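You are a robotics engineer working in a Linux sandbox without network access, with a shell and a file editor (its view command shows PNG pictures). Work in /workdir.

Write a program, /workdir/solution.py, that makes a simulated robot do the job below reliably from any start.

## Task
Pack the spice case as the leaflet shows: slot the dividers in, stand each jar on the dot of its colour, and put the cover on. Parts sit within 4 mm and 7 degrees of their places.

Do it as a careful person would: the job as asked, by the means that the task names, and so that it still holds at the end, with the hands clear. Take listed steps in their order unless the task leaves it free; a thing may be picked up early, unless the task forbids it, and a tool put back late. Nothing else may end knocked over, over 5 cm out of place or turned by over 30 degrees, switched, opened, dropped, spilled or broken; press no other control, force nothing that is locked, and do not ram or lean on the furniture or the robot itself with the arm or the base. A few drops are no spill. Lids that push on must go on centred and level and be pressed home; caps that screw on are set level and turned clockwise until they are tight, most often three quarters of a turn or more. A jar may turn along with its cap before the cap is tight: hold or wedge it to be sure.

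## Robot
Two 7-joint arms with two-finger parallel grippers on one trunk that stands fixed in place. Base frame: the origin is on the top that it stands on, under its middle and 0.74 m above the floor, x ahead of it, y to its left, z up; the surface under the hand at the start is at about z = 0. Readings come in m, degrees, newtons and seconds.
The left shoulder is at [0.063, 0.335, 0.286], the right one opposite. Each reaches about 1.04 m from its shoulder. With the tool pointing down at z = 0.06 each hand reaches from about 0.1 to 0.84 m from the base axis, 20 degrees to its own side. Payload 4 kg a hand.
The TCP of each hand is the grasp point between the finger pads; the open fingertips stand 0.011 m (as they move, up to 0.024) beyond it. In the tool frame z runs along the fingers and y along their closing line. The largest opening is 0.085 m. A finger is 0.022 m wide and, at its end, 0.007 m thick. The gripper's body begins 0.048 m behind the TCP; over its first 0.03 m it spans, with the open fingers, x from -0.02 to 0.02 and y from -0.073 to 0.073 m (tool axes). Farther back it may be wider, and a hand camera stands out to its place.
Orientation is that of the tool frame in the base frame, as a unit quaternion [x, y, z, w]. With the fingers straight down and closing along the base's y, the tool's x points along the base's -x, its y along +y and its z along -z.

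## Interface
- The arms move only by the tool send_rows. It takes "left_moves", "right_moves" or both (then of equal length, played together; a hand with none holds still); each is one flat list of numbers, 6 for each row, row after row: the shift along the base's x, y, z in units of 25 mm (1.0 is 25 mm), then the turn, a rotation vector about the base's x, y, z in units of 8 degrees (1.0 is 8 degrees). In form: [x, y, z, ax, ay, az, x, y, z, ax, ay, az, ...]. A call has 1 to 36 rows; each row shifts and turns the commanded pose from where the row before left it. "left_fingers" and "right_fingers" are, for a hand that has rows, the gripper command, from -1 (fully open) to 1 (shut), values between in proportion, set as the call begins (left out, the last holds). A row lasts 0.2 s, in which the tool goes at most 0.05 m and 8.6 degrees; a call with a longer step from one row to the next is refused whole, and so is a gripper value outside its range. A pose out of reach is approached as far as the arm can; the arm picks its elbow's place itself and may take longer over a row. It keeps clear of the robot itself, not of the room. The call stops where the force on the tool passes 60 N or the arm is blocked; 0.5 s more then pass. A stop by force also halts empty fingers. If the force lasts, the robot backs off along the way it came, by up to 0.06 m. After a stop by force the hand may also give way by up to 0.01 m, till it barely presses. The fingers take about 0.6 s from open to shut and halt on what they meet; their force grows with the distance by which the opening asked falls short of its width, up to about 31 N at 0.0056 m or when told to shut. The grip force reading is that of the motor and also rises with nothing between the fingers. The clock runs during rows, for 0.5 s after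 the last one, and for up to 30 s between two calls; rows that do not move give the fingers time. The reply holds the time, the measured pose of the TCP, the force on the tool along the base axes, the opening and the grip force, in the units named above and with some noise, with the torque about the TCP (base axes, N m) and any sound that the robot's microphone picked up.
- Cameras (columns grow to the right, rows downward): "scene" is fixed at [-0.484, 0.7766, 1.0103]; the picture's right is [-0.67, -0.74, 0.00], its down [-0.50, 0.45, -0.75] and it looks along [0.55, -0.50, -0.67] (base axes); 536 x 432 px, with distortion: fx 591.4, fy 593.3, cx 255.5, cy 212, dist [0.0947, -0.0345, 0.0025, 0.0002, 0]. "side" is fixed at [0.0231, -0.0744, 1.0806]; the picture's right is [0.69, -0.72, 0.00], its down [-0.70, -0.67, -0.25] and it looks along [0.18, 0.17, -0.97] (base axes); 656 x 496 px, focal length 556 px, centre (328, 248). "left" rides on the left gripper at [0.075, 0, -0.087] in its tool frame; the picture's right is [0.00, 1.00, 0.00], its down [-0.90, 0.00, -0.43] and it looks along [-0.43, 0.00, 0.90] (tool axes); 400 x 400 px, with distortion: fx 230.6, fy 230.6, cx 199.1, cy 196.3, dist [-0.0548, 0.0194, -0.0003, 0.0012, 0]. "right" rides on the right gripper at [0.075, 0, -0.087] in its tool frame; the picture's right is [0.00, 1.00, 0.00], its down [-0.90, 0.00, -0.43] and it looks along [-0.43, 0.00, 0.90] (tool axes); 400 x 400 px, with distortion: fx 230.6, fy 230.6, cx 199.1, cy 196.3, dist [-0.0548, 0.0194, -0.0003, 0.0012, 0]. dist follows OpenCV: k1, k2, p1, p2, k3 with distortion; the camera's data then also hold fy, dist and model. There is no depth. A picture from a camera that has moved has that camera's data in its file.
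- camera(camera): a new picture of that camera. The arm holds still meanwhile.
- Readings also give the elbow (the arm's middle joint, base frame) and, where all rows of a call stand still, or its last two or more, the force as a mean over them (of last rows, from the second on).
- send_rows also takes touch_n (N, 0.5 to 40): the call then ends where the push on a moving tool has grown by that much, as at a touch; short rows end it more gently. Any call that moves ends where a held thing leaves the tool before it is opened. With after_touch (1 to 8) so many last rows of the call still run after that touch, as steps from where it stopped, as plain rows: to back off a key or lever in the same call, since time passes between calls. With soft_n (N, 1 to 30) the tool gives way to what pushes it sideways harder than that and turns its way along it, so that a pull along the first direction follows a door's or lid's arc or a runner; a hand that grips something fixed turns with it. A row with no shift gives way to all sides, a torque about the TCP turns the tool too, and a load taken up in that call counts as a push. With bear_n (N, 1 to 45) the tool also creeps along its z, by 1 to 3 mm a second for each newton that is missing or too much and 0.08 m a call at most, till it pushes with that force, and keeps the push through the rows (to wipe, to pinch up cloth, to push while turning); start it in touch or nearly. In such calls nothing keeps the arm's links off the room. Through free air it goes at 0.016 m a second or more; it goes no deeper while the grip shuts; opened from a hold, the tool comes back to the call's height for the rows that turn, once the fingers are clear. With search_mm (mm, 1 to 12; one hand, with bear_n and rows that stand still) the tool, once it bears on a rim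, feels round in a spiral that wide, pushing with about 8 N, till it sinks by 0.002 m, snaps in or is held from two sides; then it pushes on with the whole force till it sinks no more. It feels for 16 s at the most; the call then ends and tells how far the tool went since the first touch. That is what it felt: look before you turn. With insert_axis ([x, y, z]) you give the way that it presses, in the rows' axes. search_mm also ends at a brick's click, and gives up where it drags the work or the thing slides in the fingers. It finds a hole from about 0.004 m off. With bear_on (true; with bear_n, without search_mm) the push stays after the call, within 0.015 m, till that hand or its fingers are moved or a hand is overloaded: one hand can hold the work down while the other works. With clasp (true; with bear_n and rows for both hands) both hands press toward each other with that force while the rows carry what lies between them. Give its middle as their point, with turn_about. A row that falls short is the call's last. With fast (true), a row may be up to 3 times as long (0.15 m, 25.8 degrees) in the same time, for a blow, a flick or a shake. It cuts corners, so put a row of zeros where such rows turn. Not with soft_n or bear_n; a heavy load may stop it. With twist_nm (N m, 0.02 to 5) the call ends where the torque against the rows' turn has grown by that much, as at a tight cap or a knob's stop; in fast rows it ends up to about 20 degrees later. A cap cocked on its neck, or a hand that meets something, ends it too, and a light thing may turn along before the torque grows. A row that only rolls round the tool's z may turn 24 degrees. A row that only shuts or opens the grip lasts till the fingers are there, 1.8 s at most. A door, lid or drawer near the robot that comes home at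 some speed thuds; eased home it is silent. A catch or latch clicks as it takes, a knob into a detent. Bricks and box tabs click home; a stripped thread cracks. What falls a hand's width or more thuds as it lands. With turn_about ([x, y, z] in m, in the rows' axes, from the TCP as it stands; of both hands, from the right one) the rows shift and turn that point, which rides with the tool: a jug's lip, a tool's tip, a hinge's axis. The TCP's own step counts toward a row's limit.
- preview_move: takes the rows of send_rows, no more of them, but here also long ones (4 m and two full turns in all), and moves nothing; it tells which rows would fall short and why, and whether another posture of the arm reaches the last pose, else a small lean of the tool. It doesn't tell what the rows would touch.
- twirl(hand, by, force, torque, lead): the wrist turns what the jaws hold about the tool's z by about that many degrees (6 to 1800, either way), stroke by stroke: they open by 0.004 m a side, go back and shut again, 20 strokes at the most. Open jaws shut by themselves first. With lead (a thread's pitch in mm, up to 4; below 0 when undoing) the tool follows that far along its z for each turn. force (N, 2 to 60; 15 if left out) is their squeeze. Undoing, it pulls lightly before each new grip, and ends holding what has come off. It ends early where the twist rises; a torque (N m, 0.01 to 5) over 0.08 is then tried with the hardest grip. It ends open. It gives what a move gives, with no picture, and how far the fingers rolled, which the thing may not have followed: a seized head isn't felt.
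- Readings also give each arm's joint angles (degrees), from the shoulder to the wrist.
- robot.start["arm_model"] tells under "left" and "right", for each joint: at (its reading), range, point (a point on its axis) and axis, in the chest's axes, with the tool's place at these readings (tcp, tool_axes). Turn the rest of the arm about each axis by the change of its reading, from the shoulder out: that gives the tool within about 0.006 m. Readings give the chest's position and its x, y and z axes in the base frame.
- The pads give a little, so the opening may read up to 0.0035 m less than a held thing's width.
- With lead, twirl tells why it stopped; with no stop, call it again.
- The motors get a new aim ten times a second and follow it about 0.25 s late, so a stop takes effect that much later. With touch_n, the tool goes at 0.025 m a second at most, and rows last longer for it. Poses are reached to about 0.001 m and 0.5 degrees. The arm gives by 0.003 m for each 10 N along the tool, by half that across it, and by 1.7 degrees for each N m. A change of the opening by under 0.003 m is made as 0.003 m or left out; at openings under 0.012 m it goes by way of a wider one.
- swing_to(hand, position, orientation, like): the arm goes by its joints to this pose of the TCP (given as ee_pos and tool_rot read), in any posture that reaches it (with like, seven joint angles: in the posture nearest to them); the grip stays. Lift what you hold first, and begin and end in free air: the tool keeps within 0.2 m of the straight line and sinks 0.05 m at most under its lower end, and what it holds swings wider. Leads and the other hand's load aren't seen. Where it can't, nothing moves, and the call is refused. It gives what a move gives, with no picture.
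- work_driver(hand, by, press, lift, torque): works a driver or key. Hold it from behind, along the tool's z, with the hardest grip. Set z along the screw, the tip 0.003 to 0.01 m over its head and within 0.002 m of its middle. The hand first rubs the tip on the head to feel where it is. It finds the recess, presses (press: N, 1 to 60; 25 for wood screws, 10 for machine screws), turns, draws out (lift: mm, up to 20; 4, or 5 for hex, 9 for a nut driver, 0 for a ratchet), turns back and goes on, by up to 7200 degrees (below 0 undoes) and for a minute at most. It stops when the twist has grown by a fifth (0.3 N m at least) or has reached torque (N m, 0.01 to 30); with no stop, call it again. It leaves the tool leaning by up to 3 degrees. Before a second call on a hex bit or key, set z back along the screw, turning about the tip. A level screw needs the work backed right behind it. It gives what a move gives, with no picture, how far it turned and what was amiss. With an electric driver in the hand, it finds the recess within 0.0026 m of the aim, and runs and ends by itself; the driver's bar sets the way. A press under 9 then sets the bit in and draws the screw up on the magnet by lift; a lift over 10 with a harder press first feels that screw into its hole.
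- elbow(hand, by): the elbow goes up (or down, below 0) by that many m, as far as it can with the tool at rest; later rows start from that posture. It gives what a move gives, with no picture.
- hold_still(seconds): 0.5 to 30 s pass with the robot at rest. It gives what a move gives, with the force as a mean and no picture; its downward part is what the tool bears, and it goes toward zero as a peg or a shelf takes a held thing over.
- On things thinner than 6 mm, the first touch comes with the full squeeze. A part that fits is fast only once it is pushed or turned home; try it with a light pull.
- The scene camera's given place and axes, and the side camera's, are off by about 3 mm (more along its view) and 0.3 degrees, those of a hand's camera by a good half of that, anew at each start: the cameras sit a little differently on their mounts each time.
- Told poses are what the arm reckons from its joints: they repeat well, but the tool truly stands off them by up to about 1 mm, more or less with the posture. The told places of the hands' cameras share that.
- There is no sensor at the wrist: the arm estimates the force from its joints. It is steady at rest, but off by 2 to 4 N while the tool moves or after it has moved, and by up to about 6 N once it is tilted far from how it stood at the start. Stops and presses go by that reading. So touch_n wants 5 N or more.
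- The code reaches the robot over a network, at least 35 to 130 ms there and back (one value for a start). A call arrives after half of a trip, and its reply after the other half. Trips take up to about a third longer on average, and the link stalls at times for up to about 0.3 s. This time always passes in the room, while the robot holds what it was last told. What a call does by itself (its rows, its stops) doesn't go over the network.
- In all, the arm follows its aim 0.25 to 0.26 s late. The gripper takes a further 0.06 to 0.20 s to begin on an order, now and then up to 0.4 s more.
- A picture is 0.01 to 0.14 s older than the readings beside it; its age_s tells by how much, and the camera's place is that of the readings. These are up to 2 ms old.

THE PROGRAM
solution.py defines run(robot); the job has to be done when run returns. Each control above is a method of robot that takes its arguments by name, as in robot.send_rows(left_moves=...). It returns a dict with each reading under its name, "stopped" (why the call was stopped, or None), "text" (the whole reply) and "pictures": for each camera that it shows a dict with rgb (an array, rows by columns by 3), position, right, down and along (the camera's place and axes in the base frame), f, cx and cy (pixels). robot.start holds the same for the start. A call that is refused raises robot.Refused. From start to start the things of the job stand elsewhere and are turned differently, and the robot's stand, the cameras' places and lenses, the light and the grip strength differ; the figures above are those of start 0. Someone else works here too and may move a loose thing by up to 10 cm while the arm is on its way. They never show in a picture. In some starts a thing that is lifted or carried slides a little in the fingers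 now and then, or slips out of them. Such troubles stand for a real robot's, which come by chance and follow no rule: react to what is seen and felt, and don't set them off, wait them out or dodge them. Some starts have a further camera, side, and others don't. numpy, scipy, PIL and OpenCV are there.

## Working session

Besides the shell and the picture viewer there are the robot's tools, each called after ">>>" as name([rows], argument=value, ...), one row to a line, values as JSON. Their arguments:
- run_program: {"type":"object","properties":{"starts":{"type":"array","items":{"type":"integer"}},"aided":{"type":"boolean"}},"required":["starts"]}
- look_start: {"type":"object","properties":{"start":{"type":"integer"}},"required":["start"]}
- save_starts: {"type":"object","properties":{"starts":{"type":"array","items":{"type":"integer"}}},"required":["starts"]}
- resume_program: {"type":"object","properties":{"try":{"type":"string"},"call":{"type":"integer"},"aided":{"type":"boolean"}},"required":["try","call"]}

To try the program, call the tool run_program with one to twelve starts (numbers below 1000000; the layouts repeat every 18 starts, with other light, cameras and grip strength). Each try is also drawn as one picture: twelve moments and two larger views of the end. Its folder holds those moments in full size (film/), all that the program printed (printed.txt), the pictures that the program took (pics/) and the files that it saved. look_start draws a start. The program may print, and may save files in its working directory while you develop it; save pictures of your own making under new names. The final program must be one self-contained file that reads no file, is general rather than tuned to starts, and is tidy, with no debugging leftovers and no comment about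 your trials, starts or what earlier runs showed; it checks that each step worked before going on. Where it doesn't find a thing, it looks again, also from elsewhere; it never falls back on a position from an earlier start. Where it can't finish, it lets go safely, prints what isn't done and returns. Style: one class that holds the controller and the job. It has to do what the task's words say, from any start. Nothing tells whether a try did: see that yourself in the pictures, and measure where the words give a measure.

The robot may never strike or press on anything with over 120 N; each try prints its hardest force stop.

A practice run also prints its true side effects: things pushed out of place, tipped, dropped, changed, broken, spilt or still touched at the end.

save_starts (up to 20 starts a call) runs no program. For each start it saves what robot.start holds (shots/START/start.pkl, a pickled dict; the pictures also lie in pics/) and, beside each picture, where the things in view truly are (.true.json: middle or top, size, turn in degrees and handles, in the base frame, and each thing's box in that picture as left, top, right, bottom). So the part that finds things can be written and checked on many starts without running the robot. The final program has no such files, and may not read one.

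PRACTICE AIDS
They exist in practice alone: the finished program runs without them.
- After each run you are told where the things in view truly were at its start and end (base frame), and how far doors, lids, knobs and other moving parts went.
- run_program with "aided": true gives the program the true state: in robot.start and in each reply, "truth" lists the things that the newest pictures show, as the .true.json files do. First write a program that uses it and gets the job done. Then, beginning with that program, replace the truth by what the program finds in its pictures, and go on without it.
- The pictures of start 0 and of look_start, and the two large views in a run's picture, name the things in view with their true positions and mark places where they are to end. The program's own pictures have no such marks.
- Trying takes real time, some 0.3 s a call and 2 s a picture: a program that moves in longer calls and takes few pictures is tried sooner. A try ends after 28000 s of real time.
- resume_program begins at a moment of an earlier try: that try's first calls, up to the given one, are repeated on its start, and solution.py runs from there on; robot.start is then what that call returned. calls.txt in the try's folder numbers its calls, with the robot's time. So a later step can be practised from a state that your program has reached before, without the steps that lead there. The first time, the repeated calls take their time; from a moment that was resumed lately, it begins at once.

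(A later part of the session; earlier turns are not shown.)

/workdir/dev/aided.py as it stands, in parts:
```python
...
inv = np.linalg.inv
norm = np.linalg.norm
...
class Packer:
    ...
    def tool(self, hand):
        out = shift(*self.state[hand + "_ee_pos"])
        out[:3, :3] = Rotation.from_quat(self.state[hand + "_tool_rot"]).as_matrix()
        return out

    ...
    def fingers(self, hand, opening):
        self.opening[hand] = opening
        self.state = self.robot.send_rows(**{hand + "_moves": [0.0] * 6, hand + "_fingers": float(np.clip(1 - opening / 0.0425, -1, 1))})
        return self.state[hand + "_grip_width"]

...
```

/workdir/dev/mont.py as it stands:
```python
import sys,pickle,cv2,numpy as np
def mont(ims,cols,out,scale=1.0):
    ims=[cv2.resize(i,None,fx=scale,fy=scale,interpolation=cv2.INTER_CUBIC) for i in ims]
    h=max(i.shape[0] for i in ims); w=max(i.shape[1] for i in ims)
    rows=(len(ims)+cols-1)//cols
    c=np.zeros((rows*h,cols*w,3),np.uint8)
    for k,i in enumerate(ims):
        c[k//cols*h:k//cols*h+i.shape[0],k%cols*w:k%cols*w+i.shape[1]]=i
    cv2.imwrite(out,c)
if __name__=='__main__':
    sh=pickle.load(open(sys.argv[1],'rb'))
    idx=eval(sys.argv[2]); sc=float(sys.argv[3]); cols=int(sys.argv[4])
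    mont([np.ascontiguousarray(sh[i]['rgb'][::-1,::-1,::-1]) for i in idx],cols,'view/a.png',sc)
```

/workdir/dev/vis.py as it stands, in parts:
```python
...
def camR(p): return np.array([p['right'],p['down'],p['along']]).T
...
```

View /workdir/view/a.png

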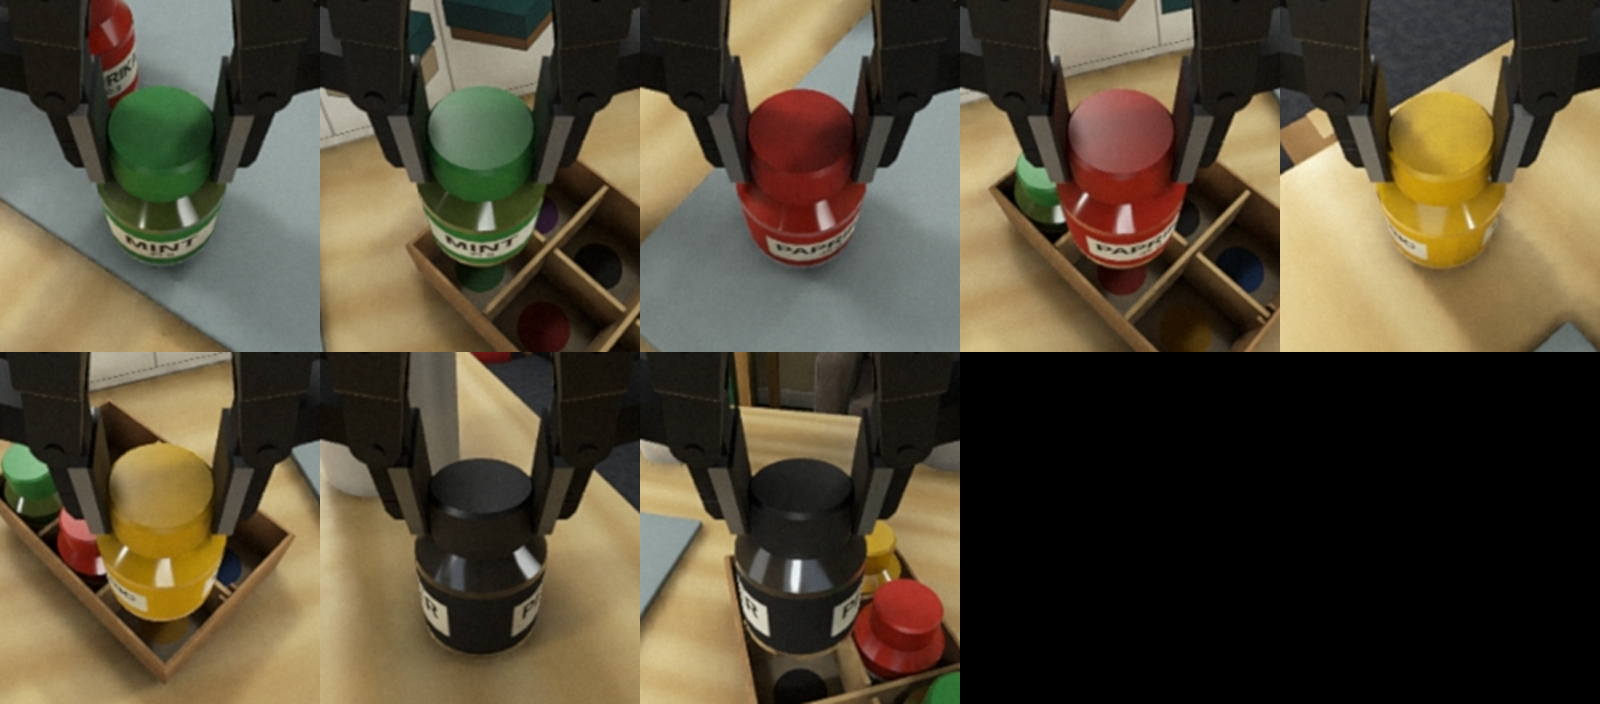

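```bash
cd /workdir && cat > dev/mnt.py <<'E'
import pickle,cv2,numpy as np,sys,glob
sys.path.insert(0,'dev')
from vis import *
np.set_printoptions(precision=2,suppress=True,linewidth=200)
for f in sorted(glob.glob('runs/00[67]*/shots.pkl'))[:4]:
  sh=pickle.load(open(f,'rb'))
  for h in ('left','right'):
    for kind in ('grip',''):
      Ms=[]
      for p in sh:
        if p['name'].startswith(kind) and p['hand']==h:
            T=p['tool']; R0=Rot.from_euler('y',-25.5,degrees=True).as_matrix()@np.array([[0,-1,0],[1,0,0],[0,0,1]])
            Ms.append(np.r_[1000*T[:3,:3].T@(np.array(p['position'])-T[:3,3]), Rot.from_matrix(T[:3,:3].T@camR(p)@R0.T).as_rotvec(degrees=True)])
      if Ms: Ms=np.array(Ms); print(f[5:16],h,kind,len(Ms),Ms.mean(0),Ms.std(0))
E
python3 dev/mnt.py
```

```text
006_start0/ left grip 3 [ 74.75  -0.25 -87.     0.06   0.06   0.02] [0.15 0.92 0.05 0.03 0.03 0.02]
006_start0/ left  27 [ 74.61   0.02 -86.95   0.01   0.05   0.02] [0.33 0.73 0.22 0.05 0.06 0.06]
006_start0/ right grip 6 [ 74.6    0.2  -87.44   0.05   0.04   0.01] [0.32 0.45 0.06 0.07 0.03 0.02]
006_start0/ right  50 [ 74.48   0.26 -87.46   0.03   0.04   0.01] [0.37 0.53 0.19 0.06 0.05 0.05]
007_start19 left grip 3 [ 75.19   0.26 -86.99   0.01  -0.01   0.07] [0.7  0.41 0.2  0.05 0.02 0.06]
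007_start19 left  19 [ 75.05   0.21 -86.87  -0.01  -0.02   0.06] [0.68 0.46 0.27 0.06 0.06 0.05]
007_start19 right grip 6 [ 75.18   0.27 -87.39  -0.03   0.     0.06] [0.59 0.42 0.19 0.06 0.06 0.05]
007_start19 right  36 [ 75.23   0.44 -87.52  -0.01   0.02   0.07] [0.48 0.4  0.28 0.06 0.08 0.06]
007_start20 left grip 3 [ 75.15   0.5  -87.2    0.02   0.1    0.02] [0.49 0.14 0.16 0.09 0.03 0.03]
007_start20 left  18 [ 74.94   0.25 -87.07  -0.01   0.06   0.01] [0.48 0.42 0.26 0.08 0.07 0.05]
007_start20 right grip 6 [ 74.58  -0.19 -87.35  -0.09  -0.01  -0.01] [0.13 0.31 0.17 0.05 0.05 0.04]
007_start20 right  35 [ 74.71  -0.16 -87.37  -0.06   0.02  -0.02] [0.37 0.47 0.25 0.08 0.09 0.05]
007_start22 left grip 4 [ 75.23   0.76 -87.05   0.02   0.05  -0.03] [0.62 0.15 0.18 0.06 0.05 0.02]
007_start22 left  22 [ 75.25   0.24 -87.07  -0.     0.03  -0.  ] [0.63 0.62 0.13 0.07 0.05 0.04]
007_start22 right grip 5 [ 74.61   0.57 -87.34   0.02   0.01   0.02] [0.23 0.32 0.1  0.02 0.05 0.05]
007_start22 right  33 [ 74.68   0.38 -87.35  -0.01   0.04   0.01] [0.57 0.45 0.21 0.04 0.06 0.06]
```

```bash
cd /workdir && cat > dev/mnt.py <<'E'
import pickle,cv2,numpy as np,sys,glob
sys.path.insert(0,'dev')
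from vis import *
np.set_printoptions(precision=2,suppress=True,linewidth=200)
for f in sorted(glob.glob('runs/00[67]*/shots.pkl')):
  sh=pickle.load(open(f,'rb'))
  for h in ('left','right'):
      A=[];b=[]
      for p in sh:
        if p['hand']==h:
            T=p['tool']; A.append(np.c_[T[:3,:3],np.eye(3)[:,:2]]); b.append(1000*(p['position']-T[:3,3]))
      A=np.concatenate(A);b=np.concatenate(b); x=np.linalg.lstsq(A,b,rcond=None)[0]
      print(f[5:16],h,x,(A@x-b).reshape(-1,3).std(0))
for p in sh[:30]:
    T=p['tool']; print(p['name'][:10],p['hand'],1000*(p['position']-T[:3,3]-T[:3,:3]@[.075,0,-.0872]), np.array(p['state'][p['hand']+'_ee_pos']))
E
python3 dev/mnt.py
```

```text
006_start0/ left [ 75.07   0.03 -87.    -0.83  -0.25] [0.24 0.22 0.19]
006_start0/ right [ 75.02   0.02 -87.46  -0.82  -0.  ] [0.2  0.2  0.18]
007_start19 left [ 75.17  -0.06 -86.9   -0.01  -0.84] [0.18 0.16 0.26]
007_start19 right [ 75.14   0.06 -87.5   -0.22  -0.63] [0.19 0.26 0.26]
007_start20 left [ 75.04   0.01 -87.06  -0.55  -0.32] [0.21 0.2  0.24]
007_start20 right [ 75.05  -0.03 -87.4   -0.62  -0.16] [0.22 0.17 0.25]
007_start22 left [ 75.09   0.04 -87.05  -0.69  -0.55] [0.21 0.18 0.13]
007_start22 right [ 75.09   0.03 -87.42  -0.8   -0.31] [0.21 0.18 0.23]
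007_start24 left [ 75.08  -0.07 -87.14  -0.05   0.83] [0.27 0.22 0.26]
007_start24 right [ 75.03  -0.02 -87.45   0.19   0.64] [0.17 0.2  0.22]
007_start27 left [ 75.15   0.01 -87.04   0.77   0.51] [0.17 0.16 0.21]
007_start27 right [ 75.06  -0.03 -87.45   0.85   0.17] [0.21 0.19 0.24]
007_start28 left [ 75.16  -0.03 -86.99  -0.62   0.74] [0.25 0.19 0.19]
007_start28 right [ 75.13   0.08 -87.42  -0.3    0.82] [0.19 0.24 0.18]
survey left [-0.49  0.69 -0.29] [0.38 0.34 0.3 ]
survey left [-0.12  0.92 -0.  ] [0.42 0.32 0.35]
survey left [-0.56  1.1  -0.28] [0.35 0.08 0.32]
calib left [-1.24  1.07 -0.23] [ 0.31 -0.03  0.15]
calib left [-0.91  0.74  0.05] [ 0.27 -0.02  0.15]
calib left [-0.69  0.6  -0.07] [0.28 0.02 0.15]
survey right [-0.47  0.7   0.2 ] [ 0.42 -0.44  0.38]
survey right [-0.33  0.65  0.45] [ 0.28 -0.47  0.34]
survey right [-0.21  0.83  0.31] [ 0.27 -0.14  0.34]
survey right [-0.71  0.57  0.18] [ 0.42 -0.14  0.35]
calib right [-0.54  0.11  0.23] [0.31 0.02 0.15]
calib right [ 0.08  0.76 -0.01] [0.27 0.01 0.15]
calib right [-0.11  0.61  0.42] [ 0.28 -0.03  0.15]
pre long d left [-0.73  0.98 -0.03] [0.31 0.3  0.16]
grip long  left [-0.72  0.61 -0.28] [0.31 0.31 0.06]
hover long left [ 0.05  0.94 -0.01] [ 0.29 -0.    0.11]
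observe lo right [0.09 0.55 0.2 ] [ 0.3  -0.1   0.19]
after long left [-0.77  0.78 -0.09] [ 0.28 -0.    0.15]
pre cross  right [-0.28  1.19  0.07] [0.24 0.34 0.15]
grip cross right [-0.05  1.04  0.25] [0.24 0.36 0.06]
lost cross right [-0.6   1.53  0.13] [0.29 0.09 0.17]
pre cross  left [-0.96  0.89 -0.7 ] [0.23 0.19 0.15]
grip cross left [-0.3   0.44 -0.4 ] [0.23 0.22 0.06]
hover cros left [-0.68  0.67  0.04] [ 0.26 -0.03  0.11]
observe cr right [-0.35  0.63  0.42] [ 0.38 -0.04  0.19]
after cros left [-0.74  0.74 -0.24] [ 0.25 -0.06  0.15]
pre mint left [-0.32  0.67 -0.5 ] [0.44 0.09 0.18]
grip mint left [-0.52  0.8  -0.39] [0.44 0.09 0.07]
hover mint left [-0.56  0.83 -0.62] [ 0.23 -0.02  0.16]
after mint left [-0.49  0.44 -0.06] [ 0.23 -0.02  0.18]
```

```bash
mkdir -p /workdir/src && cd /workdir && cat > src/a_head.py <<'E'
"""Packs the spice case: dividers in, each jar on the dot of its colour, cover on.

Poses are 4 x 4 matrices in the base frame; lengths are in metres, angles in degrees.
A thing's own frame has its origin in the middle of its bottom, x along its length and z up.
"""
import itertools
from types import SimpleNamespace

import cv2
import numpy as np
from numpy.linalg import inv, norm
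from scipy.spatial.transform import Rotation

HANDS = ("left", "right")
UP = np.array([0.0, 0.0, 1.0])
OPEN = 0.085
CELL = 0.057
FLOOR = 0.004
RIM = 0.05

# Each jar's cell in the case's frame, in the order of the leaflet.
CELLS = {"mint": (1, 0.5), "paprika": (0, 0.5), "turmeric": (-1, 0.5),
         "sumac": (1, -0.5), "pepper": (0, -0.5), "salt": (-1, -0.5)}
DIVIDERS = ("long divider", "first cross divider", "second cross divider")

# Middle and tolerance of log(red / green) and log(blue / green) against the table top,
# and of the log brightness against the bright parts of the picture.
COLOURS = {"mint": ((-0.82, -0.3, -0.6), (0.36, 0.36, 1.6)),
           "paprika": ((1.08, 0.1, -0.4), (0.52, 0.36, 1.6)),
           "turmeric": ((0.15, -1.5, -0.2), (0.28, 0.85, 1.5)),
           "sumac": ((0.5, 1.02, -0.8), (0.36, 0.45, 1.5)),
           "pepper": ((-0.1, 0.32, -2.0), (0.25, 0.3, 1.0)),
           "salt": ((-0.72, 0.9, -0.6), (0.34, 0.3, 1.5)),
           "teal": ((-0.7, 0.4, -0.8), (0.25, 0.17, 1.2)),
           "walnut": ((0.2, -0.14, -0.7), (0.12, 0.2, 0.9)),
           "birch": ((0.08, -0.09, -0.6), (0.13, 0.19, 0.7)),
           "white": ((-0.13, 0.28, 0.15), (0.1, 0.12, 0.45))}


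def shift(x=0.0, y=0.0, z=0.0):
    pose = np.eye(4)
    pose[:3, 3] = x, y, z
    return pose


def turn(x=0.0, y=0.0, z=0.0):
    pose = np.eye(4)
    pose[:3, :3] = cv2.Rodrigues(np.radians([x, y, z]))[0]
    return pose


def apply(pose, points):
    return np.asarray(points) @ np.swapaxes(pose[..., :3, :3], -1, -2) + pose[..., None, :3, 3]


def rotvec(pose):
    return Rotation.from_matrix(pose[..., :3, :3]).as_rotvec(degrees=True)


def unit(vectors):
    return vectors / np.maximum(norm(vectors, axis=-1, keepdims=True), 1e-9)


def angle(a, b):
    return np.degrees(np.arccos(np.clip((a * b).sum(-1), -1, 1)))


def heading(vectors):
    return np.degrees(np.arctan2(vectors[..., 1], vectors[..., 0]))


def wrap(degrees):
    return (degrees + 180) % 360 - 180


def loop(corners):
    return list(zip(corners, corners[1:] + corners[:1]))


def rectangle(x, y, z):
    return [(x, y, z), (-x, y, z), (-x, -y, z), (x, -y, z)]


def box_edges(x, y, low, high):
    bottom, top = rectangle(x, y, low), rectangle(x, y, high)
    return loop(bottom) + loop(top) + list(zip(bottom, top))


def circle(radius, z, x=0.0, y=0.0, count=28):
    return [(x + radius * np.cos(a), y + radius * np.sin(a), z) for a in np.arange(count) * 2 * np.pi / count]


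def fingertip(opening):
    """How far the fingertips stand beyond the TCP."""
    return 0.024 - 0.013 * (opening / OPEN) ** 2.4


DOWN = turn(y=180)
CAMERA_MOUNT = shift(0.075, 0, -0.0872) @ turn(y=-25.5) @ turn(z=90)


class Packer:
    """Sees with the hand cameras, plans for both arms and packs the case."""

E
cat > src/b_see.py <<'E'
    # ------------------------------------------------------------------ shapes

    @staticmethod
    def shape(name):
        """Solids (boxes and cylinders), visible edges and colour marks of a thing in its own frame."""
        sides = []
        if name == "case":
            solids = [(shift(s * 0.0858, 0, 0.025), (0.00175, 0.059, 0.025)) for s in (-1, 1)]
            solids += [(shift(0, s * 0.0573, 0.025), (0.0875, 0.00175, 0.025)) for s in (-1, 1)]
            solids += [(shift(z=FLOOR / 2), (0.0875, 0.059, FLOOR / 2))]
            edges = box_edges(0.0875, 0.059, 0, RIM) + box_edges(0.084, 0.0555, FLOOR, RIM)
            marks = [(p, "walnut", 0.5) for p in rectangle(0.086, 0.03, 0.035) + rectangle(0.06, 0.057, 0.035)
                     + rectangle(0.02, 0.057, 0.035)]
            for jar, (i, j) in CELLS.items():
                edges += loop(circle(0.017, FLOOR, i * CELL, j * CELL, 20))
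                marks += [(p, jar, 0.5) for p in circle(0.009, FLOOR, i * CELL, j * CELL, 3)]
        elif name == "cover":
            solids = [(shift(z=0.025), (0.092, 0.0635, 0.025)), (shift(z=0.06), (0.03, 0.003, 0.015))]
            edges = box_edges(0.092, 0.0635, 0, 0.05) + box_edges(0.028, 0.003, 0.05, 0.075)[4:8:2]
            edges += box_edges(0.035, 0.003, 0.05, 0.068)[:4]
            marks = [(p, "teal", 1) for p in rectangle(0.085, 0.056, 0.05) + rectangle(0.085, 0.02, 0.05)
                     + rectangle(0.03, 0.056, 0.05) + rectangle(0.085, 0.056, 0.008)]
            marks += [(p, "teal", -0.5) for p in rectangle(0.11, 0.03, 0.025) + rectangle(0.05, 0.082, 0.025)]
            marks += [((x, 0, 0.064), "teal", -1) for x in (-0.02, 0, 0.02)]
        elif name == "leaflet":
            slope = turn(y=28.4)
            solids = [(slope @ shift(0.003, 0, 0.15), (0.003, 0.21, 0.151)), (shift(0.13, 0, 0.06), (0.06, 0.21, 0.06))]
            edges = loop([tuple(p) for p in apply(slope @ shift(z=0.15) @ turn(y=90), rectangle(0.15, 0.21, 0))])
            marks = [(p, "white", 1) for p in apply(slope, [(0, y, z) for y in (-0.2, -0.1, 0, 0.1, 0.2) for z in (0.008, 0.1, 0.2)])]
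            marks += [((-0.02, y, 0), "white", -1) for y in (-0.15, -0.05, 0.05, 0.15)]
            marks += [(p, "white", -1) for p in apply(slope, [(0, y, z) for y in (-0.23, 0.23) for z in (0.01, 0.1, 0.2)])]
        elif name == "pads":
            solids, marks, edges = [], [], []
            for s in (-1, 1):
                edges += [((0.011, s * 0.0432, 0.011), (0.011, s * 0.049, 0.011)),
                          ((0.008, s * 0.0425, 0.011), (-0.005, s * 0.0425, 0.011)),
                          ((-0.011, s * 0.0425, 0.004), (-0.011, s * 0.0425, -0.022)),
                          ((0.011, s * 0.049, 0.009), (0.011, s * 0.049, -0.024)),
                          ((0.011, s * 0.0435, 0.009), (0.011, s * 0.0435, -0.024))]
        elif name in DIVIDERS:
            half = 0.083 if name == DIVIDERS[0] else 0.0545
            solids = [(shift(z=0.022), (half, 0.0015, 0.022))]
            edges = box_edges(half, 0.0015, 0, 0.044)
            notches = [(x, 0.024, 0.04) for x in (-CELL / 2, CELL / 2)] if name == DIVIDERS[0] else [(0, 0.004, 0.02)]
            edges += [((x + dx, y, low), (x + dx, y, high))
                      for x, low, high in notches for dx in (-0.002, 0.002) for y in (-0.0015, 0.0015)]
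            marks = [((x, 0, z), "birch", 1) for x in np.linspace(0.005 - half, half - 0.005, 6) for z in (0.02, 0.039)]
            marks += [((s * (half + 0.008), 0, z), "birch", -1.5) for s in (-1, 1) for z in (0.005, 0.025)]
            marks += [((x, y, 0), "birch", -0.5) for x in np.linspace(-half, half, 4) for y in (-0.018, 0.018)]
        else:
            solids = [(shift(z=0.0215), (0.025, 0.0215)), (shift(z=0.045), (0.021, 0.003)), (shift(z=0.06), (0.018, 0.01))]
            edges = sum((loop(circle(r, z)) for r, z in ((0.018, 0.07), (0.018, 0.055), (0.025, 0.043), (0.025, 0.002))), [])
            sides = [(0.025, 0.004, 0.042), (0.018, 0.056, 0.069)]
            marks = [(p, name, 1) for p in circle(0.011, 0.064, count=4) + [(0, 0, 0.057), (0, 0, 0.068)]]
            marks += [(p, name, 0.5) for p in circle(0.017, 0.036, count=4) + circle(0.017, 0.01, count=4)]
            marks += [(p, name, -0.5) for p in circle(0.048, 0.035, count=8)]
        return SimpleNamespace(solids=solids, edges=np.array(edges), sides=sides, marks=marks)

    @staticmethod
    def hand_balls(opening):
        """Balls (x, y, z, radius) in the tool frame that cover the wrist, the camera and the fingers."""
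        end, half = fingertip(opening), opening / 2
        balls = [(0, 0, -z, 0.042) for z in (0.125, 0.16, 0.2, 0.24, 0.28, 0.32)]
        balls += [(0.083, 0, -0.1, 0.022), (0.055, 0, -0.115, 0.014), (-0.04, 0, -0.097, 0.025), (0, 0, -0.07, 0.024)]
        for s in (-1, 1):
            balls += [(x, s * (half + 0.0035), end - z, 0.004) for x in (-0.007, 0.007) for z in (0.004, 0.012)]
            balls += [(x, s * (half + 0.007), end - 0.024, 0.007) for x in (-0.004, 0.004)]
            balls += [(x, s * (half + 0.016), end - 0.047, 0.013) for x in (-0.006, 0.006)]
            balls += [(0, s * (0.036 + 0.22 * opening), end - 0.07, 0.02), (0, s * 0.05, -0.075, 0.02),
                      (0.06, s * 0.025, -0.157, 0.025)]
        return np.array(balls)

    @staticmethod
    def hand_solids(tool, opening):
        """The boxes of a gripper that can stand in a camera's way."""
        end, half = fingertip(opening), opening / 2
        solids = [(shift(z=-0.078), (0.022, 0.062, 0.032)), (shift(z=-0.24), (0.045, 0.14))]
        for s in (-1, 1):
            solids += [(shift(0, s * (half + 0.0045), end - 0.019), (0.0115, 0.005, 0.0195)),
                       (shift(0, s * (half + 0.012), end - 0.03), (0.009, 0.007, 0.018)),
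                       (shift(0, s * (half * 0.8 + 0.03), end - 0.062), (0.02, 0.026, 0.024))]
        return [(tool @ place, size) for place, size in solids]

    def solids(self, poses):
        return [(pose @ place, size) for name, pose in poses.items() for place, size in self.shapes[name].solids]

    # ------------------------------------------------------------------ pictures

    def develop(self, hand, shot):
        """An undistorted picture in log colours, with the tool's pose and both grippers' solids."""
        lens = np.array([[shot["f"], 0, shot["cx"]], [0, shot["f"], shot["cy"]], [0, 0, 1]])
        taken = lens.copy()
        taken[1, 1] = shot.get("fy", shot["f"])
        maps = cv2.initUndistortRectifyMap(taken, np.array(shot.get("dist", np.zeros(5))), None, lens,
                                           shot["rgb"].shape[1::-1], cv2.CV_32FC1)
        rgb = cv2.remap(shot["rgb"].astype(np.float32), *maps, cv2.INTER_CUBIC, borderMode=cv2.BORDER_REPLICATE).clip(0)
        axes = Rotation.from_matrix(np.array([shot["right"], shot["down"], shot["along"]]).T).as_matrix()
        self.tool[hand][:3, :3] = axes @ CAMERA_MOUNT[:3, :3].T
        level = np.log(cv2.GaussianBlur(rgb, (0, 0), 1.0) + 4)
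        bright = level.max(-1) - np.percentile(level[:len(level) // 2].max(-1), 80)
        tone = np.log(cv2.GaussianBlur(rgb, (0, 0), 0.6) + 25)
        return SimpleNamespace(
            hand=hand, tool=self.tool[hand].copy(), focal=shot["f"], centre=lens[:2, 2], size=np.array(rgb.shape[1::-1]),
            tone=2 * tone - tone.mean(-1, keepdims=True), matches={},
            colour=np.dstack([level[..., 0] - level[..., 1], level[..., 2] - level[..., 1], bright]),
            grippers=sum((self.hand_solids(self.tool[h], self.width[h]) for h in HANDS), []))

    def eye(self, picture):
        return picture.tool @ self.mount[picture.hand]

    def project(self, picture, points):
        """Pixels of points, their depths, and which of them fall inside the picture."""
        local = apply(inv(self.eye(picture)), points)
        depth = np.maximum(local[..., 2], 1e-3)
        pixels = local[..., :2] / depth[..., None] * picture.focal + picture.centre
        return pixels, depth, (depth > 0.04) & ((pixels > 3) & (pixels < picture.size - 4)).all(-1)

    def match(self, picture, colour):
        """How well each pixel fits a colour, from 0 to 1."""
        if colour not in picture.matches:
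            middle, tolerance = COLOURS[colour]
            off = (((picture.colour - self.table[picture.hand] - middle) / tolerance) ** 2).sum(-1)
            picture.matches[colour] = (1 / (1 + off ** 3)).astype(np.float32)
        return picture.matches[colour]

    @staticmethod
    def hidden(eye, points, solids, margin):
        """Which points lie behind solids that are grown by a margin."""
        blocked = np.zeros(len(points), bool)
        for pose, size in solids:
            start, ray = (eye - pose[:3, 3]) @ pose[:3, :3], (points - eye) @ pose[:3, :3] + 1e-9
            half = np.array((size[0],) * (3 - len(size)) + tuple(size)) + margin
            a, b = (-half - start) / ray, (half - start) / ray
            enter, leave = np.minimum(a, b).max(1), np.maximum(a, b).min(1)
            if len(size) == 2:
                square = (ray[:, :2] ** 2).sum(1)
                middle = -(ray[:, :2] @ start[:2]) / square
                root = np.sqrt(np.maximum(middle ** 2 - (start[:2] @ start[:2] - half[0] ** 2) / square, 0))
                enter, leave = np.maximum(enter, middle - root), np.minimum(leave, middle + root)
            blocked |= (enter < leave) & (enter < 1) & (enter > 0)
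        return blocked

    # ------------------------------------------------------------------ fitting shapes to edges

    def outline(self, name, pose, picture, others):
        """Points on the edges of a thing that the picture can show, and their directions."""
        shape, eye = self.shapes[name], self.eye(picture)[:3, 3]
        edges = list(shape.edges)
        local = apply(inv(pose), [eye])[0]
        for (radius, low, high), s in itertools.product(shape.sides, (-1, 1)):
            if norm(local[:2]) > radius:
                a = np.radians(heading(local)) + s * np.arccos(radius / norm(local[:2]))
                edges.append([(radius * np.cos(a), radius * np.sin(a), z) for z in (low, high)])
        edges = apply(pose, np.array(edges))
        spans = edges[:, 1] - edges[:, 0]
        spacing = 4 * norm(pose[:3, 3] - eye) / picture.focal
        counts = np.ceil(norm(spans, axis=1) / spacing).astype(int)
        which = np.repeat(np.arange(len(edges)), counts)
        points = edges[which, 0] + spans[which] * np.concatenate([(np.arange(n) + 0.5) / n for n in counts])[:, None]
        steps = spans[which] / counts[which, None]
        keep = self.project(picture, points)[2] & ~self.hidden(eye, points, self.solids({name: pose}), -0.0004)
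        if name != "pads":
            keep[keep] = ~self.hidden(eye, points[keep], picture.grippers + self.solids(others), 0.001)
        return points[keep], steps[keep]

    def edge_data(self, name, pose, picture, others, reach):
        """Per outline point: the offsets and strengths of the picture's edges across it, and
        how many pixels the point moves across its edge for each metre that it moves in space."""
        points, steps = self.outline(name, pose, picture, others)
        if len(points) < 3:
            return None
        pixels, depth, _ = self.project(picture, points)
        along = self.project(picture, points + steps)[0] - pixels
        weight = np.minimum(norm(along, axis=1) / 4, 1)
        along = unit(along)
        across = along[:, ::-1] * (-1, 1)
        offsets = np.arange(-reach - 1.5, reach + 1.6, 0.5)
        lines = [(pixels + k * along)[:, None] + offsets[:, None] * across[:, None] for k in (-1.5, 0, 1.5)]
        profile = sum(cv2.remap(picture.tone, line.astype(np.float32), None, cv2.INTER_LINEAR,
                                borderMode=cv2.BORDER_REPLICATE) for line in lines) / 3
        slope = norm(profile[:, 3:] - profile[:, :-3], axis=-1) / 1.5
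        before, here, after = slope[:, :-2], slope[:, 1:-1], slope[:, 2:]
        peaks = np.where((here > before) & (here >= after), here ** 2 / (here ** 2 + 0.07 ** 2), 0)
        places = offsets[2:-3] + 0.25 + 0.25 * (after - before) / np.maximum(2 * here - before - after, 1e-6)
        best = np.argsort(-peaks, axis=1)[:, :2 + int(reach / 2.5)]
        tilt = -(across * (pixels - picture.centre)).sum(1) / picture.focal
        gain = np.column_stack([across, tilt]) @ self.eye(picture)[:3, :3].T * (picture.focal / depth)[:, None]
        return SimpleNamespace(points=points, gain=gain, weight=weight, strength=np.take_along_axis(peaks, best, 1),
                               offset=np.take_along_axis(places, best, 1).clip(-reach - 1, reach + 1))

    @staticmethod
    def guess(name, pose, spread, axes=None):
        """A thing's pose with its uncertainty: three shifts and three turns, along the given axes."""
        if axes is None:
            axes = shift(*apply(pose, [(0, 0, 0.03)])[0])
        return SimpleNamespace(name=name, prior=pose, pose=pose, axes=axes, spread=np.array(spread, float),
                               change=np.zeros(6), quality=0.0, seen=0.0)

    @staticmethod
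    def nudge(guess, change):
        guess.change = guess.change + change
        step = guess.change * guess.spread
        guess.pose = guess.axes @ shift(*step[:3]) @ turn(*step[3:]) @ inv(guess.axes) @ guess.prior

    @staticmethod
    def slopes(guess, data):
        """Pixels that each outline point moves for one spread of each of the guess's six freedoms."""
        axes = guess.axes[:3, :3]
        moment = np.cross(data.points - guess.axes[:3, 3], data.gain)
        return np.hstack([data.gain @ axes, np.radians(moment @ axes)]) * guess.spread

    def snap(self, guess, pictures, others):
        """Searches within the guess's uncertainty for the pose whose outline meets the most edges."""
        nearest = min(norm(self.eye(p)[:3, 3] - guess.pose[:3, 3]) / p.focal for p in pictures)
        reach = float(np.clip(np.ceil((2.5 * guess.spread[:3].max() + 0.0015 * guess.spread[3:].max()) / nearest), 4, 22))
        found = [d for d in (self.edge_data(guess.name, guess.pose, p, others, reach) for p in pictures) if d]
        if not found:
            return
        slopes = np.vstack([self.slopes(guess, d) for d in found])
        offset, strength = np.vstack([d.offset for d in found]), np.vstack([d.strength * d.weight[:, None] for d in found])
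        grid = np.arange(-reach - 3, reach + 3, 0.25, dtype=np.float32)
        apart = (grid[:, None] - offset[:, None].astype(np.float32)) ** 2
        pool = np.zeros((1, 6))
        for width in (reach, reach / 2, 3.0, 1.8, 1.1, 0.7):
            scatter = np.linalg.cholesky(inv(slopes.T @ slopes / len(slopes) * 3 / width ** 2 + np.eye(6) * 0.7))
            pool = np.vstack([pool, np.repeat(pool, 1200 // len(pool), 0) + self.random.normal(size=(1200, 6)) @ scatter.T])
            table = (strength[:, None] / (1 + apart / (0.5 + 0.25 * width) ** 2)).max(-1)
            cells = ((pool @ slopes.T - grid[0]) * 4 + 0.5).astype(int).clip(0, len(grid) - 1)
            score = table[np.arange(len(table)), cells].sum(1) - ((pool + guess.change) ** 2).sum(1)
            pool = pool[np.argsort(-score)[:30]]
        self.nudge(guess, pool[0])

    def polish(self, guesses, pictures, others):
        """Fits all guesses together by least squares; every picture but the first may be a little out of place."""
        size = 6 * len(guesses) + 3 * len(pictures)
        slack = np.zeros((len(pictures), 3))
        for width in (1.5, 1.1, 0.8, 0.8):
            normal = np.eye(size)
            pull = -np.concatenate([g.change for g in guesses] + [slack.ravel()])
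            for i, guess in enumerate(guesses):
                scene = {**others, **{g.name: g.pose for g in guesses if g is not guess}}
                met = guess.seen = 0.0
                for j, picture in enumerate(pictures):
                    data = self.edge_data(guess.name, guess.pose, picture, scene, 4)
                    if not data:
                        continue
                    give = -data.gain * (0.0 if j == 0 else 0.0003 if picture.hand == pictures[0].hand else 0.001)
                    rows = np.zeros((len(give), size))
                    rows[:, 6 * i:6 * i + 6] = self.slopes(guess, data)
                    rows[:, 6 * len(guesses) + 3 * j:][:, :3] = give
                    miss = data.offset - (give @ slack[j])[:, None]
                    fit = data.strength / (1 + (miss / width) ** 2) ** 2
                    miss, fit = np.take_along_axis(miss, fit.argmax(1)[:, None], 1)[:, 0], fit.max(1) * data.weight
                    normal += (rows.T * fit) @ rows
                    pull += (rows.T * fit) @ miss
                    met, guess.seen = met + np.sqrt(fit * data.weight).sum(), guess.seen + data.weight.sum()
                guess.quality = met / (guess.seen + 3)
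            step = 1.3 * np.linalg.solve(normal, pull)
            slack += step[6 * len(guesses):].reshape(-1, 3)
            for i, guess in enumerate(guesses):
                self.nudge(guess, step[6 * i:6 * i + 6])

    def fit(self, guesses, pictures, others):
        for guess in guesses:
            self.snap(guess, pictures, {**others, **{g.name: g.pose for g in guesses if g is not guess}})
        self.polish(guesses, pictures, others)
        return guesses

    def calibrate(self, hand, pictures):
        """Takes the table's colour as the camera's reference, and finds its true mount from the open finger pads."""
        colours = np.vstack([p.colour[:p.size[1] // 2:3, ::3].reshape(-1, 3) for p in pictures])
        wood = (np.abs(colours - (0.22, -0.42, 0)) < (0.2, 0.32, 0.45)).all(1)
        self.table[hand] = np.median(colours[wood], axis=0) * (1, 1, 0)
        steady = [SimpleNamespace(**{**vars(p), "tool": np.eye(4)}) for p in pictures]
        pads = self.guess("pads", np.eye(4), (0.002, 0.002, 0.002, 0.2, 0.2, 0.2), shift(*CAMERA_MOUNT[:3, 3]))
        self.fit([pads], steady, {})
        self.mount[hand] = inv(pads.pose) @ self.mount[hand]
        return pads

E
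cat > dev/off.py <<'E'
import pickle,cv2,numpy as np,sys,glob,time
sys.path.insert(0,'/workdir/dev')
np.set_printoptions(precision=2,suppress=True,linewidth=200)
import os
src=''.join(open(f).read() for f in sorted(glob.glob('/workdir/src/[a-c]_*.py')))
exec(compile(src,'core','exec'))
from mont import mont
NAMES=['case','cover','leaflet','pads',*DIVIDERS,*CELLS]
def blank():
    P=Packer.__new__(Packer)
    P.shapes={n:P.shape(n) for n in NAMES}; P.mount={h:CAMERA_MOUNT for h in HANDS}; P.table={h:np.array([.19,-.4,0]) for h in HANDS}
    P.random=np.random.default_rng(0); P.tool={}; P.width={}; P.things={}; P.packed={}
    return P
def dev(P,p):
    for h in HANDS:
        T=shift(*p['state'][h+'_ee_pos']); T[:3,:3]=Rotation.from_quat(p['state'][h+'_tool_rot']).as_matrix(); P.tool[h]=T; P.width[h]=p['state'][h+'_grip_width']
    q=P.develop(p['hand'],p); q.raw=p; q.name=p['name']; return q
def truth(p):
    out={};tilt={};k=0
    for t in p['truth']:
        n=t['name']; c=np.array(t['centre'])
        if n=='spice case': key,h='case',.025
        elif n=='spice case cover': key,h='cover',.0375
        elif n=='long divider': key,h=n,.022
        elif n=='cross divider': k+=1; key,h=DIVIDERS[k],.022
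        elif 'leaflet' in n: out['leaflet']=shift(c[0]-0.0965,c[1],0); tilt['leaflet']=0; continue
        elif n.endswith(' jar'): key,h=n[:-4],.035
        else: continue
        out[key]=shift(*c)@turn(z=t['yaw'])@shift(z=-h); tilt[key]=t['tilt']
    return out,tilt
def undist(p):
    K=np.array([[p['f'],0,p['cx']],[0,p['f'],p['cy']],[0,0,1]])
    return cv2.undistort(np.ascontiguousarray(p['rgb'][:,:,::-1]),K,np.array(p['dist']))
def draw(P,q,poses,scale=2,crop=None,gamma=0.8,others=None):
    im=cv2.resize((255*(undist(q.raw)/255.)**gamma).astype(np.uint8),None,fx=scale,fy=scale,interpolation=cv2.INTER_CUBIC)
    for n,T in poses.items():
        pts,_=P.outline(n,T,q,{k:v for k,v in {**(others or {}),**poses}.items() if k!=n})
        if len(pts)==0: continue
        for u in P.project(q,pts)[0]:
            cv2.circle(im,tuple(np.round(((u+.5)*scale-.5)*16).astype(int)),16,(255,255,0) if n!='case' else (0,255,0),-1,cv2.LINE_AA,4)
    if crop is not None:
        c=P.project(q,np.array([crop[0]]))[0][0]; r=crop[1]
        c=np.clip(c,r,400-r); a=np.round((c-r)*scale).astype(int); im=im[a[1]:a[1]+int(2*r*scale),a[0]:a[0]+int(2*r*scale)]
    return np.ascontiguousarray(im[::-1,::-1])
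RUNS=['006_start0','007_start19','007_start20','007_start22','007_start24','007_start27','007_start28']
def load(s,cal=True):
    sh=pickle.load(open(f'/workdir/runs/{s}/shots.pkl','rb')); P=blank(); qs=[dev(P,p) for p in sh]
    if cal:
        for h in HANDS: P.calibrate(h,[q for q in qs if q.hand==h and q.name=='survey'])
    return P,qs
E
cat > dev/t1.py <<'E'
from off import *
ims=[]
for s in RUNS:
    P,qs=load(s,False)
    for h in HANDS:
        t=time.time(); g=P.calibrate(h,[q for q in qs if q.hand==h and q.name=='survey'])
        print(s,h,g.change*g.spread*[1e3,1e3,1e3,1,1,1],'q %.2f'%g.quality,P.table[h],'%.2f'%(time.time()-t))
        q=[q for q in qs if q.hand==h and q.name=='survey'][-1]
        if len(ims)<6: ims.append(draw(P,q,{'pads':q.tool},5,(apply(q.tool,[(0,.044,-.007)])[0],52),0.6))
mont(ims,3,'/workdir/view/a.png')
E
cd dev && python3 t1.py
```

```text
006_start0 left [ 0.13 -2.98 -0.09  0.1  -0.01  0.04] q 0.83 [ 0.16 -0.37 -0.  ] 0.22
006_start0 right [ 1.22 -0.05 -0.67  0.19 -0.05 -0.07] q 0.79 [ 0.2  -0.43 -0.  ] 0.28
007_start19 left [ 3.14  1.05 -1.62  0.18 -0.01 -0.04] q 0.76 [ 0.17 -0.32 -0.  ] 0.05
007_start19 right [ 0.29 -1.   -0.41  0.25  0.   -0.14] q 0.81 [ 0.21 -0.33 -0.  ] 0.06
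007_start20 left [-0.76  0.16 -1.47  0.04 -0.01 -0.01] q 0.80 [ 0.16 -0.41 -0.  ] 0.15
007_start20 right [ 0.32  0.43  0.03  0.12 -0.01 -0.05] q 0.81 [ 0.19 -0.45 -0.  ] 0.08
007_start22 left [ 1.7   0.55 -3.71  0.1  -0.02 -0.01] q 0.79 [ 0.2  -0.43 -0.  ] 0.06
007_start22 right [ 1.61  0.85 -0.97  0.08  0.02 -0.07] q 0.79 [ 0.24 -0.47 -0.  ] 0.07
007_start24 left [-1.76 -1.92  0.86  0.09 -0.03 -0.  ] q 0.83 [ 0.21 -0.42 -0.  ] 0.06
007_start24 right [ 0.43  0.17 -2.18  0.13 -0.01 -0.08] q 0.79 [ 0.25 -0.46 -0.  ] 0.07
007_start27 left [ 0.74 -0.14 -2.5  -0.05 -0.03  0.03] q 0.81 [ 0.2  -0.38 -0.  ] 0.06
007_start27 right [ 1.78 -0.02  0.44  0.09 -0.04  0.02] q 0.84 [ 0.13 -0.37 -0.  ] 0.07
007_start28 left [-1.97 -0.79  2.02  0.08  0.    0.03] q 0.82 [ 0.21 -0.39 -0.  ] 0.11
007_start28 right [ 0.05  1.18 -1.19  0.15  0.03 -0.09] q 0.79 [ 0.26 -0.42 -0.  ] 0.10
```

View /workdir/view/a.png

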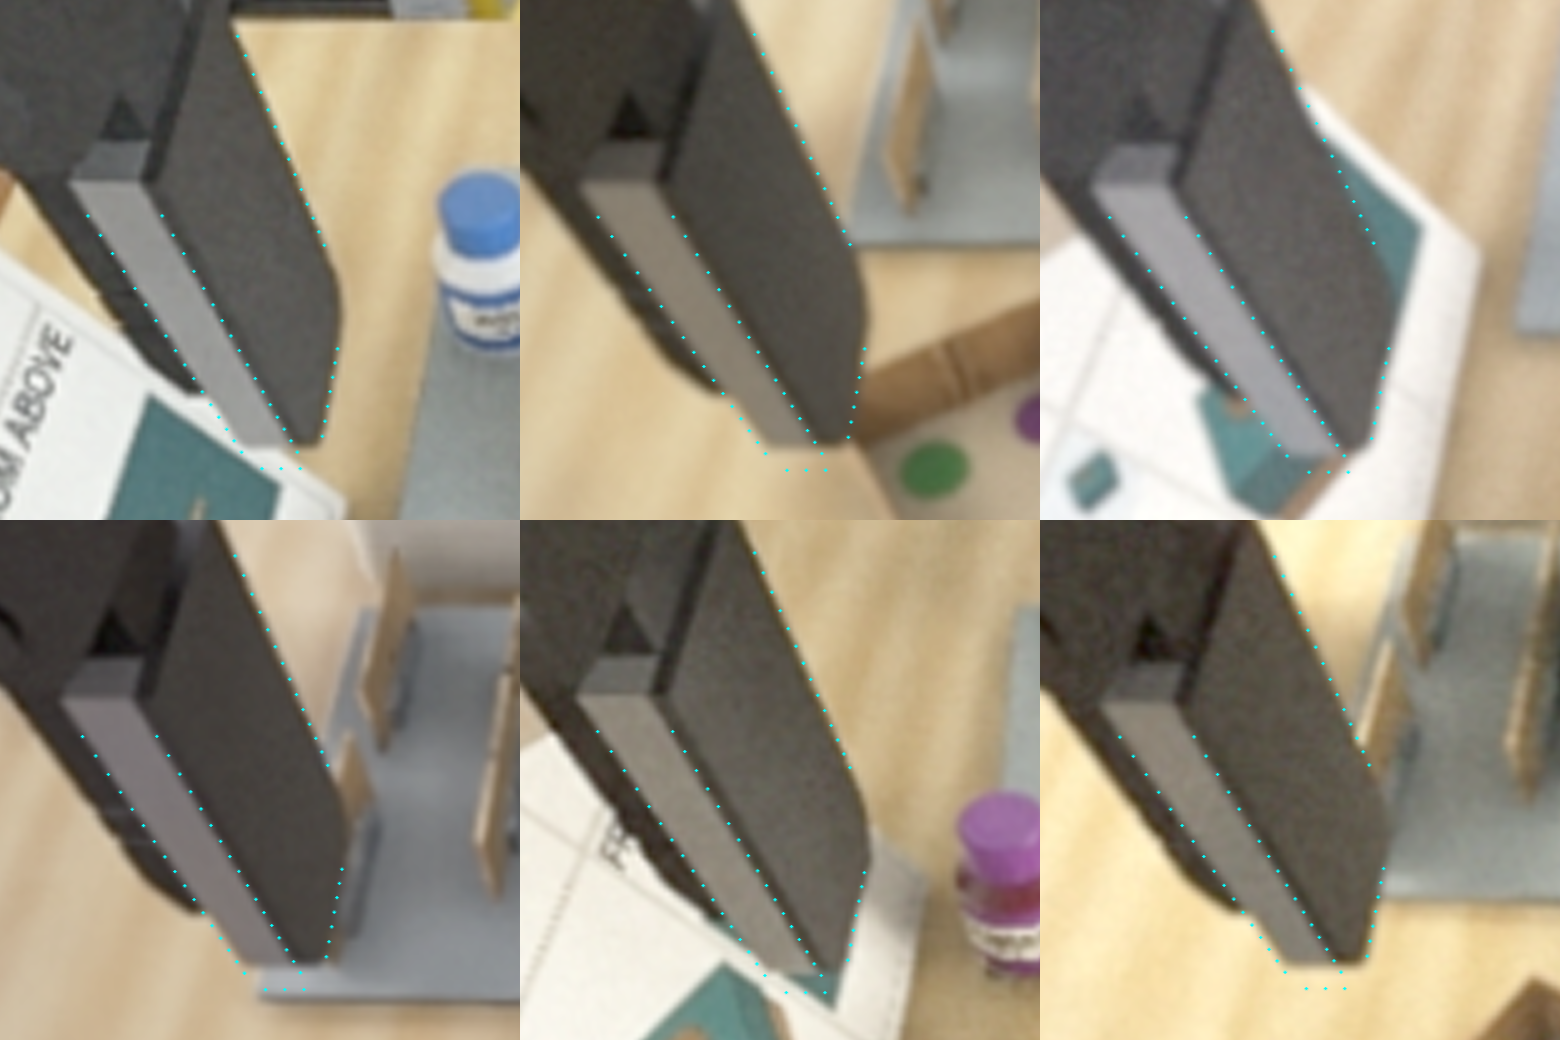

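```bash
cd /workdir/dev && cat > t2.py <<'E'
from off import *
cams=[]
for f in sorted(glob.glob('/workdir/shots/*/start.pkl')):
    s=pickle.load(open(f,'rb'))
    for h in HANDS:
        P=blank(); p=dict(s['pictures'][h]); p.update(state=s,hand=h,name='survey'); q=dev(P,p); q.tool=np.eye(4); cams.append((P,q))
def edges(v):
    e=[]
    for s in(-1,1):
        e+=[((v[0], s*0.0432, 0.009),(v[0], s*0.049, 0.009)),
            ((0.007, s*v[1], 0.011),(-0.005, s*v[1], 0.011)),
            ((-0.011, s*v[2], 0.004),(-0.011, s*v[2], -0.022)),
            ((0.011, s*v[3], 0.005),(0.011, s*v[3], -0.023)),
            ((0.011, s*v[4], 0.005),(0.011, s*v[4], -0.023)),
            ((0.011, s*0.044, v[5]),(0.011, s*0.0485, v[5]))]
    return np.array(e)
v=np.array([0.0088,0.0425,0.0425,0.049,0.0435,-0.0255]); ax=[0,1,1,1,1,2]
for it in range(4):
    res=[[] for _ in v]; ch=[]; Q=[]
    for P,q in cams:
        P.shapes['pads'].edges=edges(v)
        g=P.guess('pads',np.eye(4),(0.002,0.002,0.002,0.2,0.2,0.2),shift(*CAMERA_MOUNT[:3,3])); P.fit([g],[q],{})
        Q.append(g.quality)
        if g.quality<0.6: continue
        ch.append(g.change*g.spread*[1e3,1e3,1e3,1,1,1])
        for k in range(12):
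            P.shapes['pads'].edges=edges(v)[k:k+1]
            d=P.edge_data('pads',g.pose,q,{},4)
            if not d: continue
            f=d.strength/(1+(d.offset/2)**2); m=np.take_along_axis(d.offset,f.argmax(1)[:,None],1)[:,0]
            sg=(-1 if k<6 else 1) if ax[k%6]==1 else 1
            if f.max(1).mean()>0.4: res[k%6].append(np.median(m/d.gain[:,ax[k%6]])*sg)
    ch=np.array(ch); r=np.array([np.median(x) for x in res])
    print(len(ch),'mean',ch.mean(0),'sd',ch.std(0),'res',r*1000,[round(1000*np.std(x),2) for x in res],np.percentile(Q,[5,25,50]))
    v+=r; print(v*1000)
E
python3 t2.py
```

```text
76 mean [ 0.37 -0.25 -0.72  0.01  0.02 -0.  ] sd [1.27 1.03 1.54 0.04 0.02 0.03] res [ 1.18 -0.17  0.06 -0.06  0.05 -0.12] [np.float64(0.4), np.float64(0.23), np.float64(0.17), np.float64(0.08), np.float64(0.1), np.float64(0.32)] [0.73 0.77 0.79]
[  9.98  42.33  42.56  48.94  43.55 -25.62]
76 mean [ 0.36 -0.24 -0.99  0.01  0.03  0.  ] sd [1.28 1.03 1.71 0.06 0.02 0.04] res [ 0.35 -0.08  0.01  0.    0.02 -0.08] [np.float64(0.24), np.float64(0.09), np.float64(0.17), np.float64(0.06), np.float64(0.11), np.float64(0.08)] [0.77 0.84 0.86]
[ 10.34  42.24  42.57  48.95  43.57 -25.7 ]
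76 mean [ 0.4  -0.24 -0.96  0.01 -0.01  0.  ] sd [1.28 1.03 1.72 0.06 0.03 0.05] res [ 0.03 -0.    0.01  0.    0.   -0.  ] [np.float64(0.21), np.float64(0.09), np.float64(0.17), np.float64(0.06), np.float64(0.11), np.float64(0.06)] [0.76 0.85 0.88]
[ 10.37  42.24  42.59  48.95  43.57 -25.71]
76 mean [ 0.4  -0.24 -0.95  0.01 -0.01  0.  ] sd [1.28 1.03 1.72 0.06 0.03 0.05] res [ 0.01 -0.    0.    0.01  0.01  0.  ] [np.float64(0.21), np.float64(0.09), np.float64(0.17), np.float64(0.06), np.float64(0.11), np.float64(0.06)] [0.76 0.85 0.88]
[ 10.38  42.24  42.59  48.96  43.58 -25.7 ]
```

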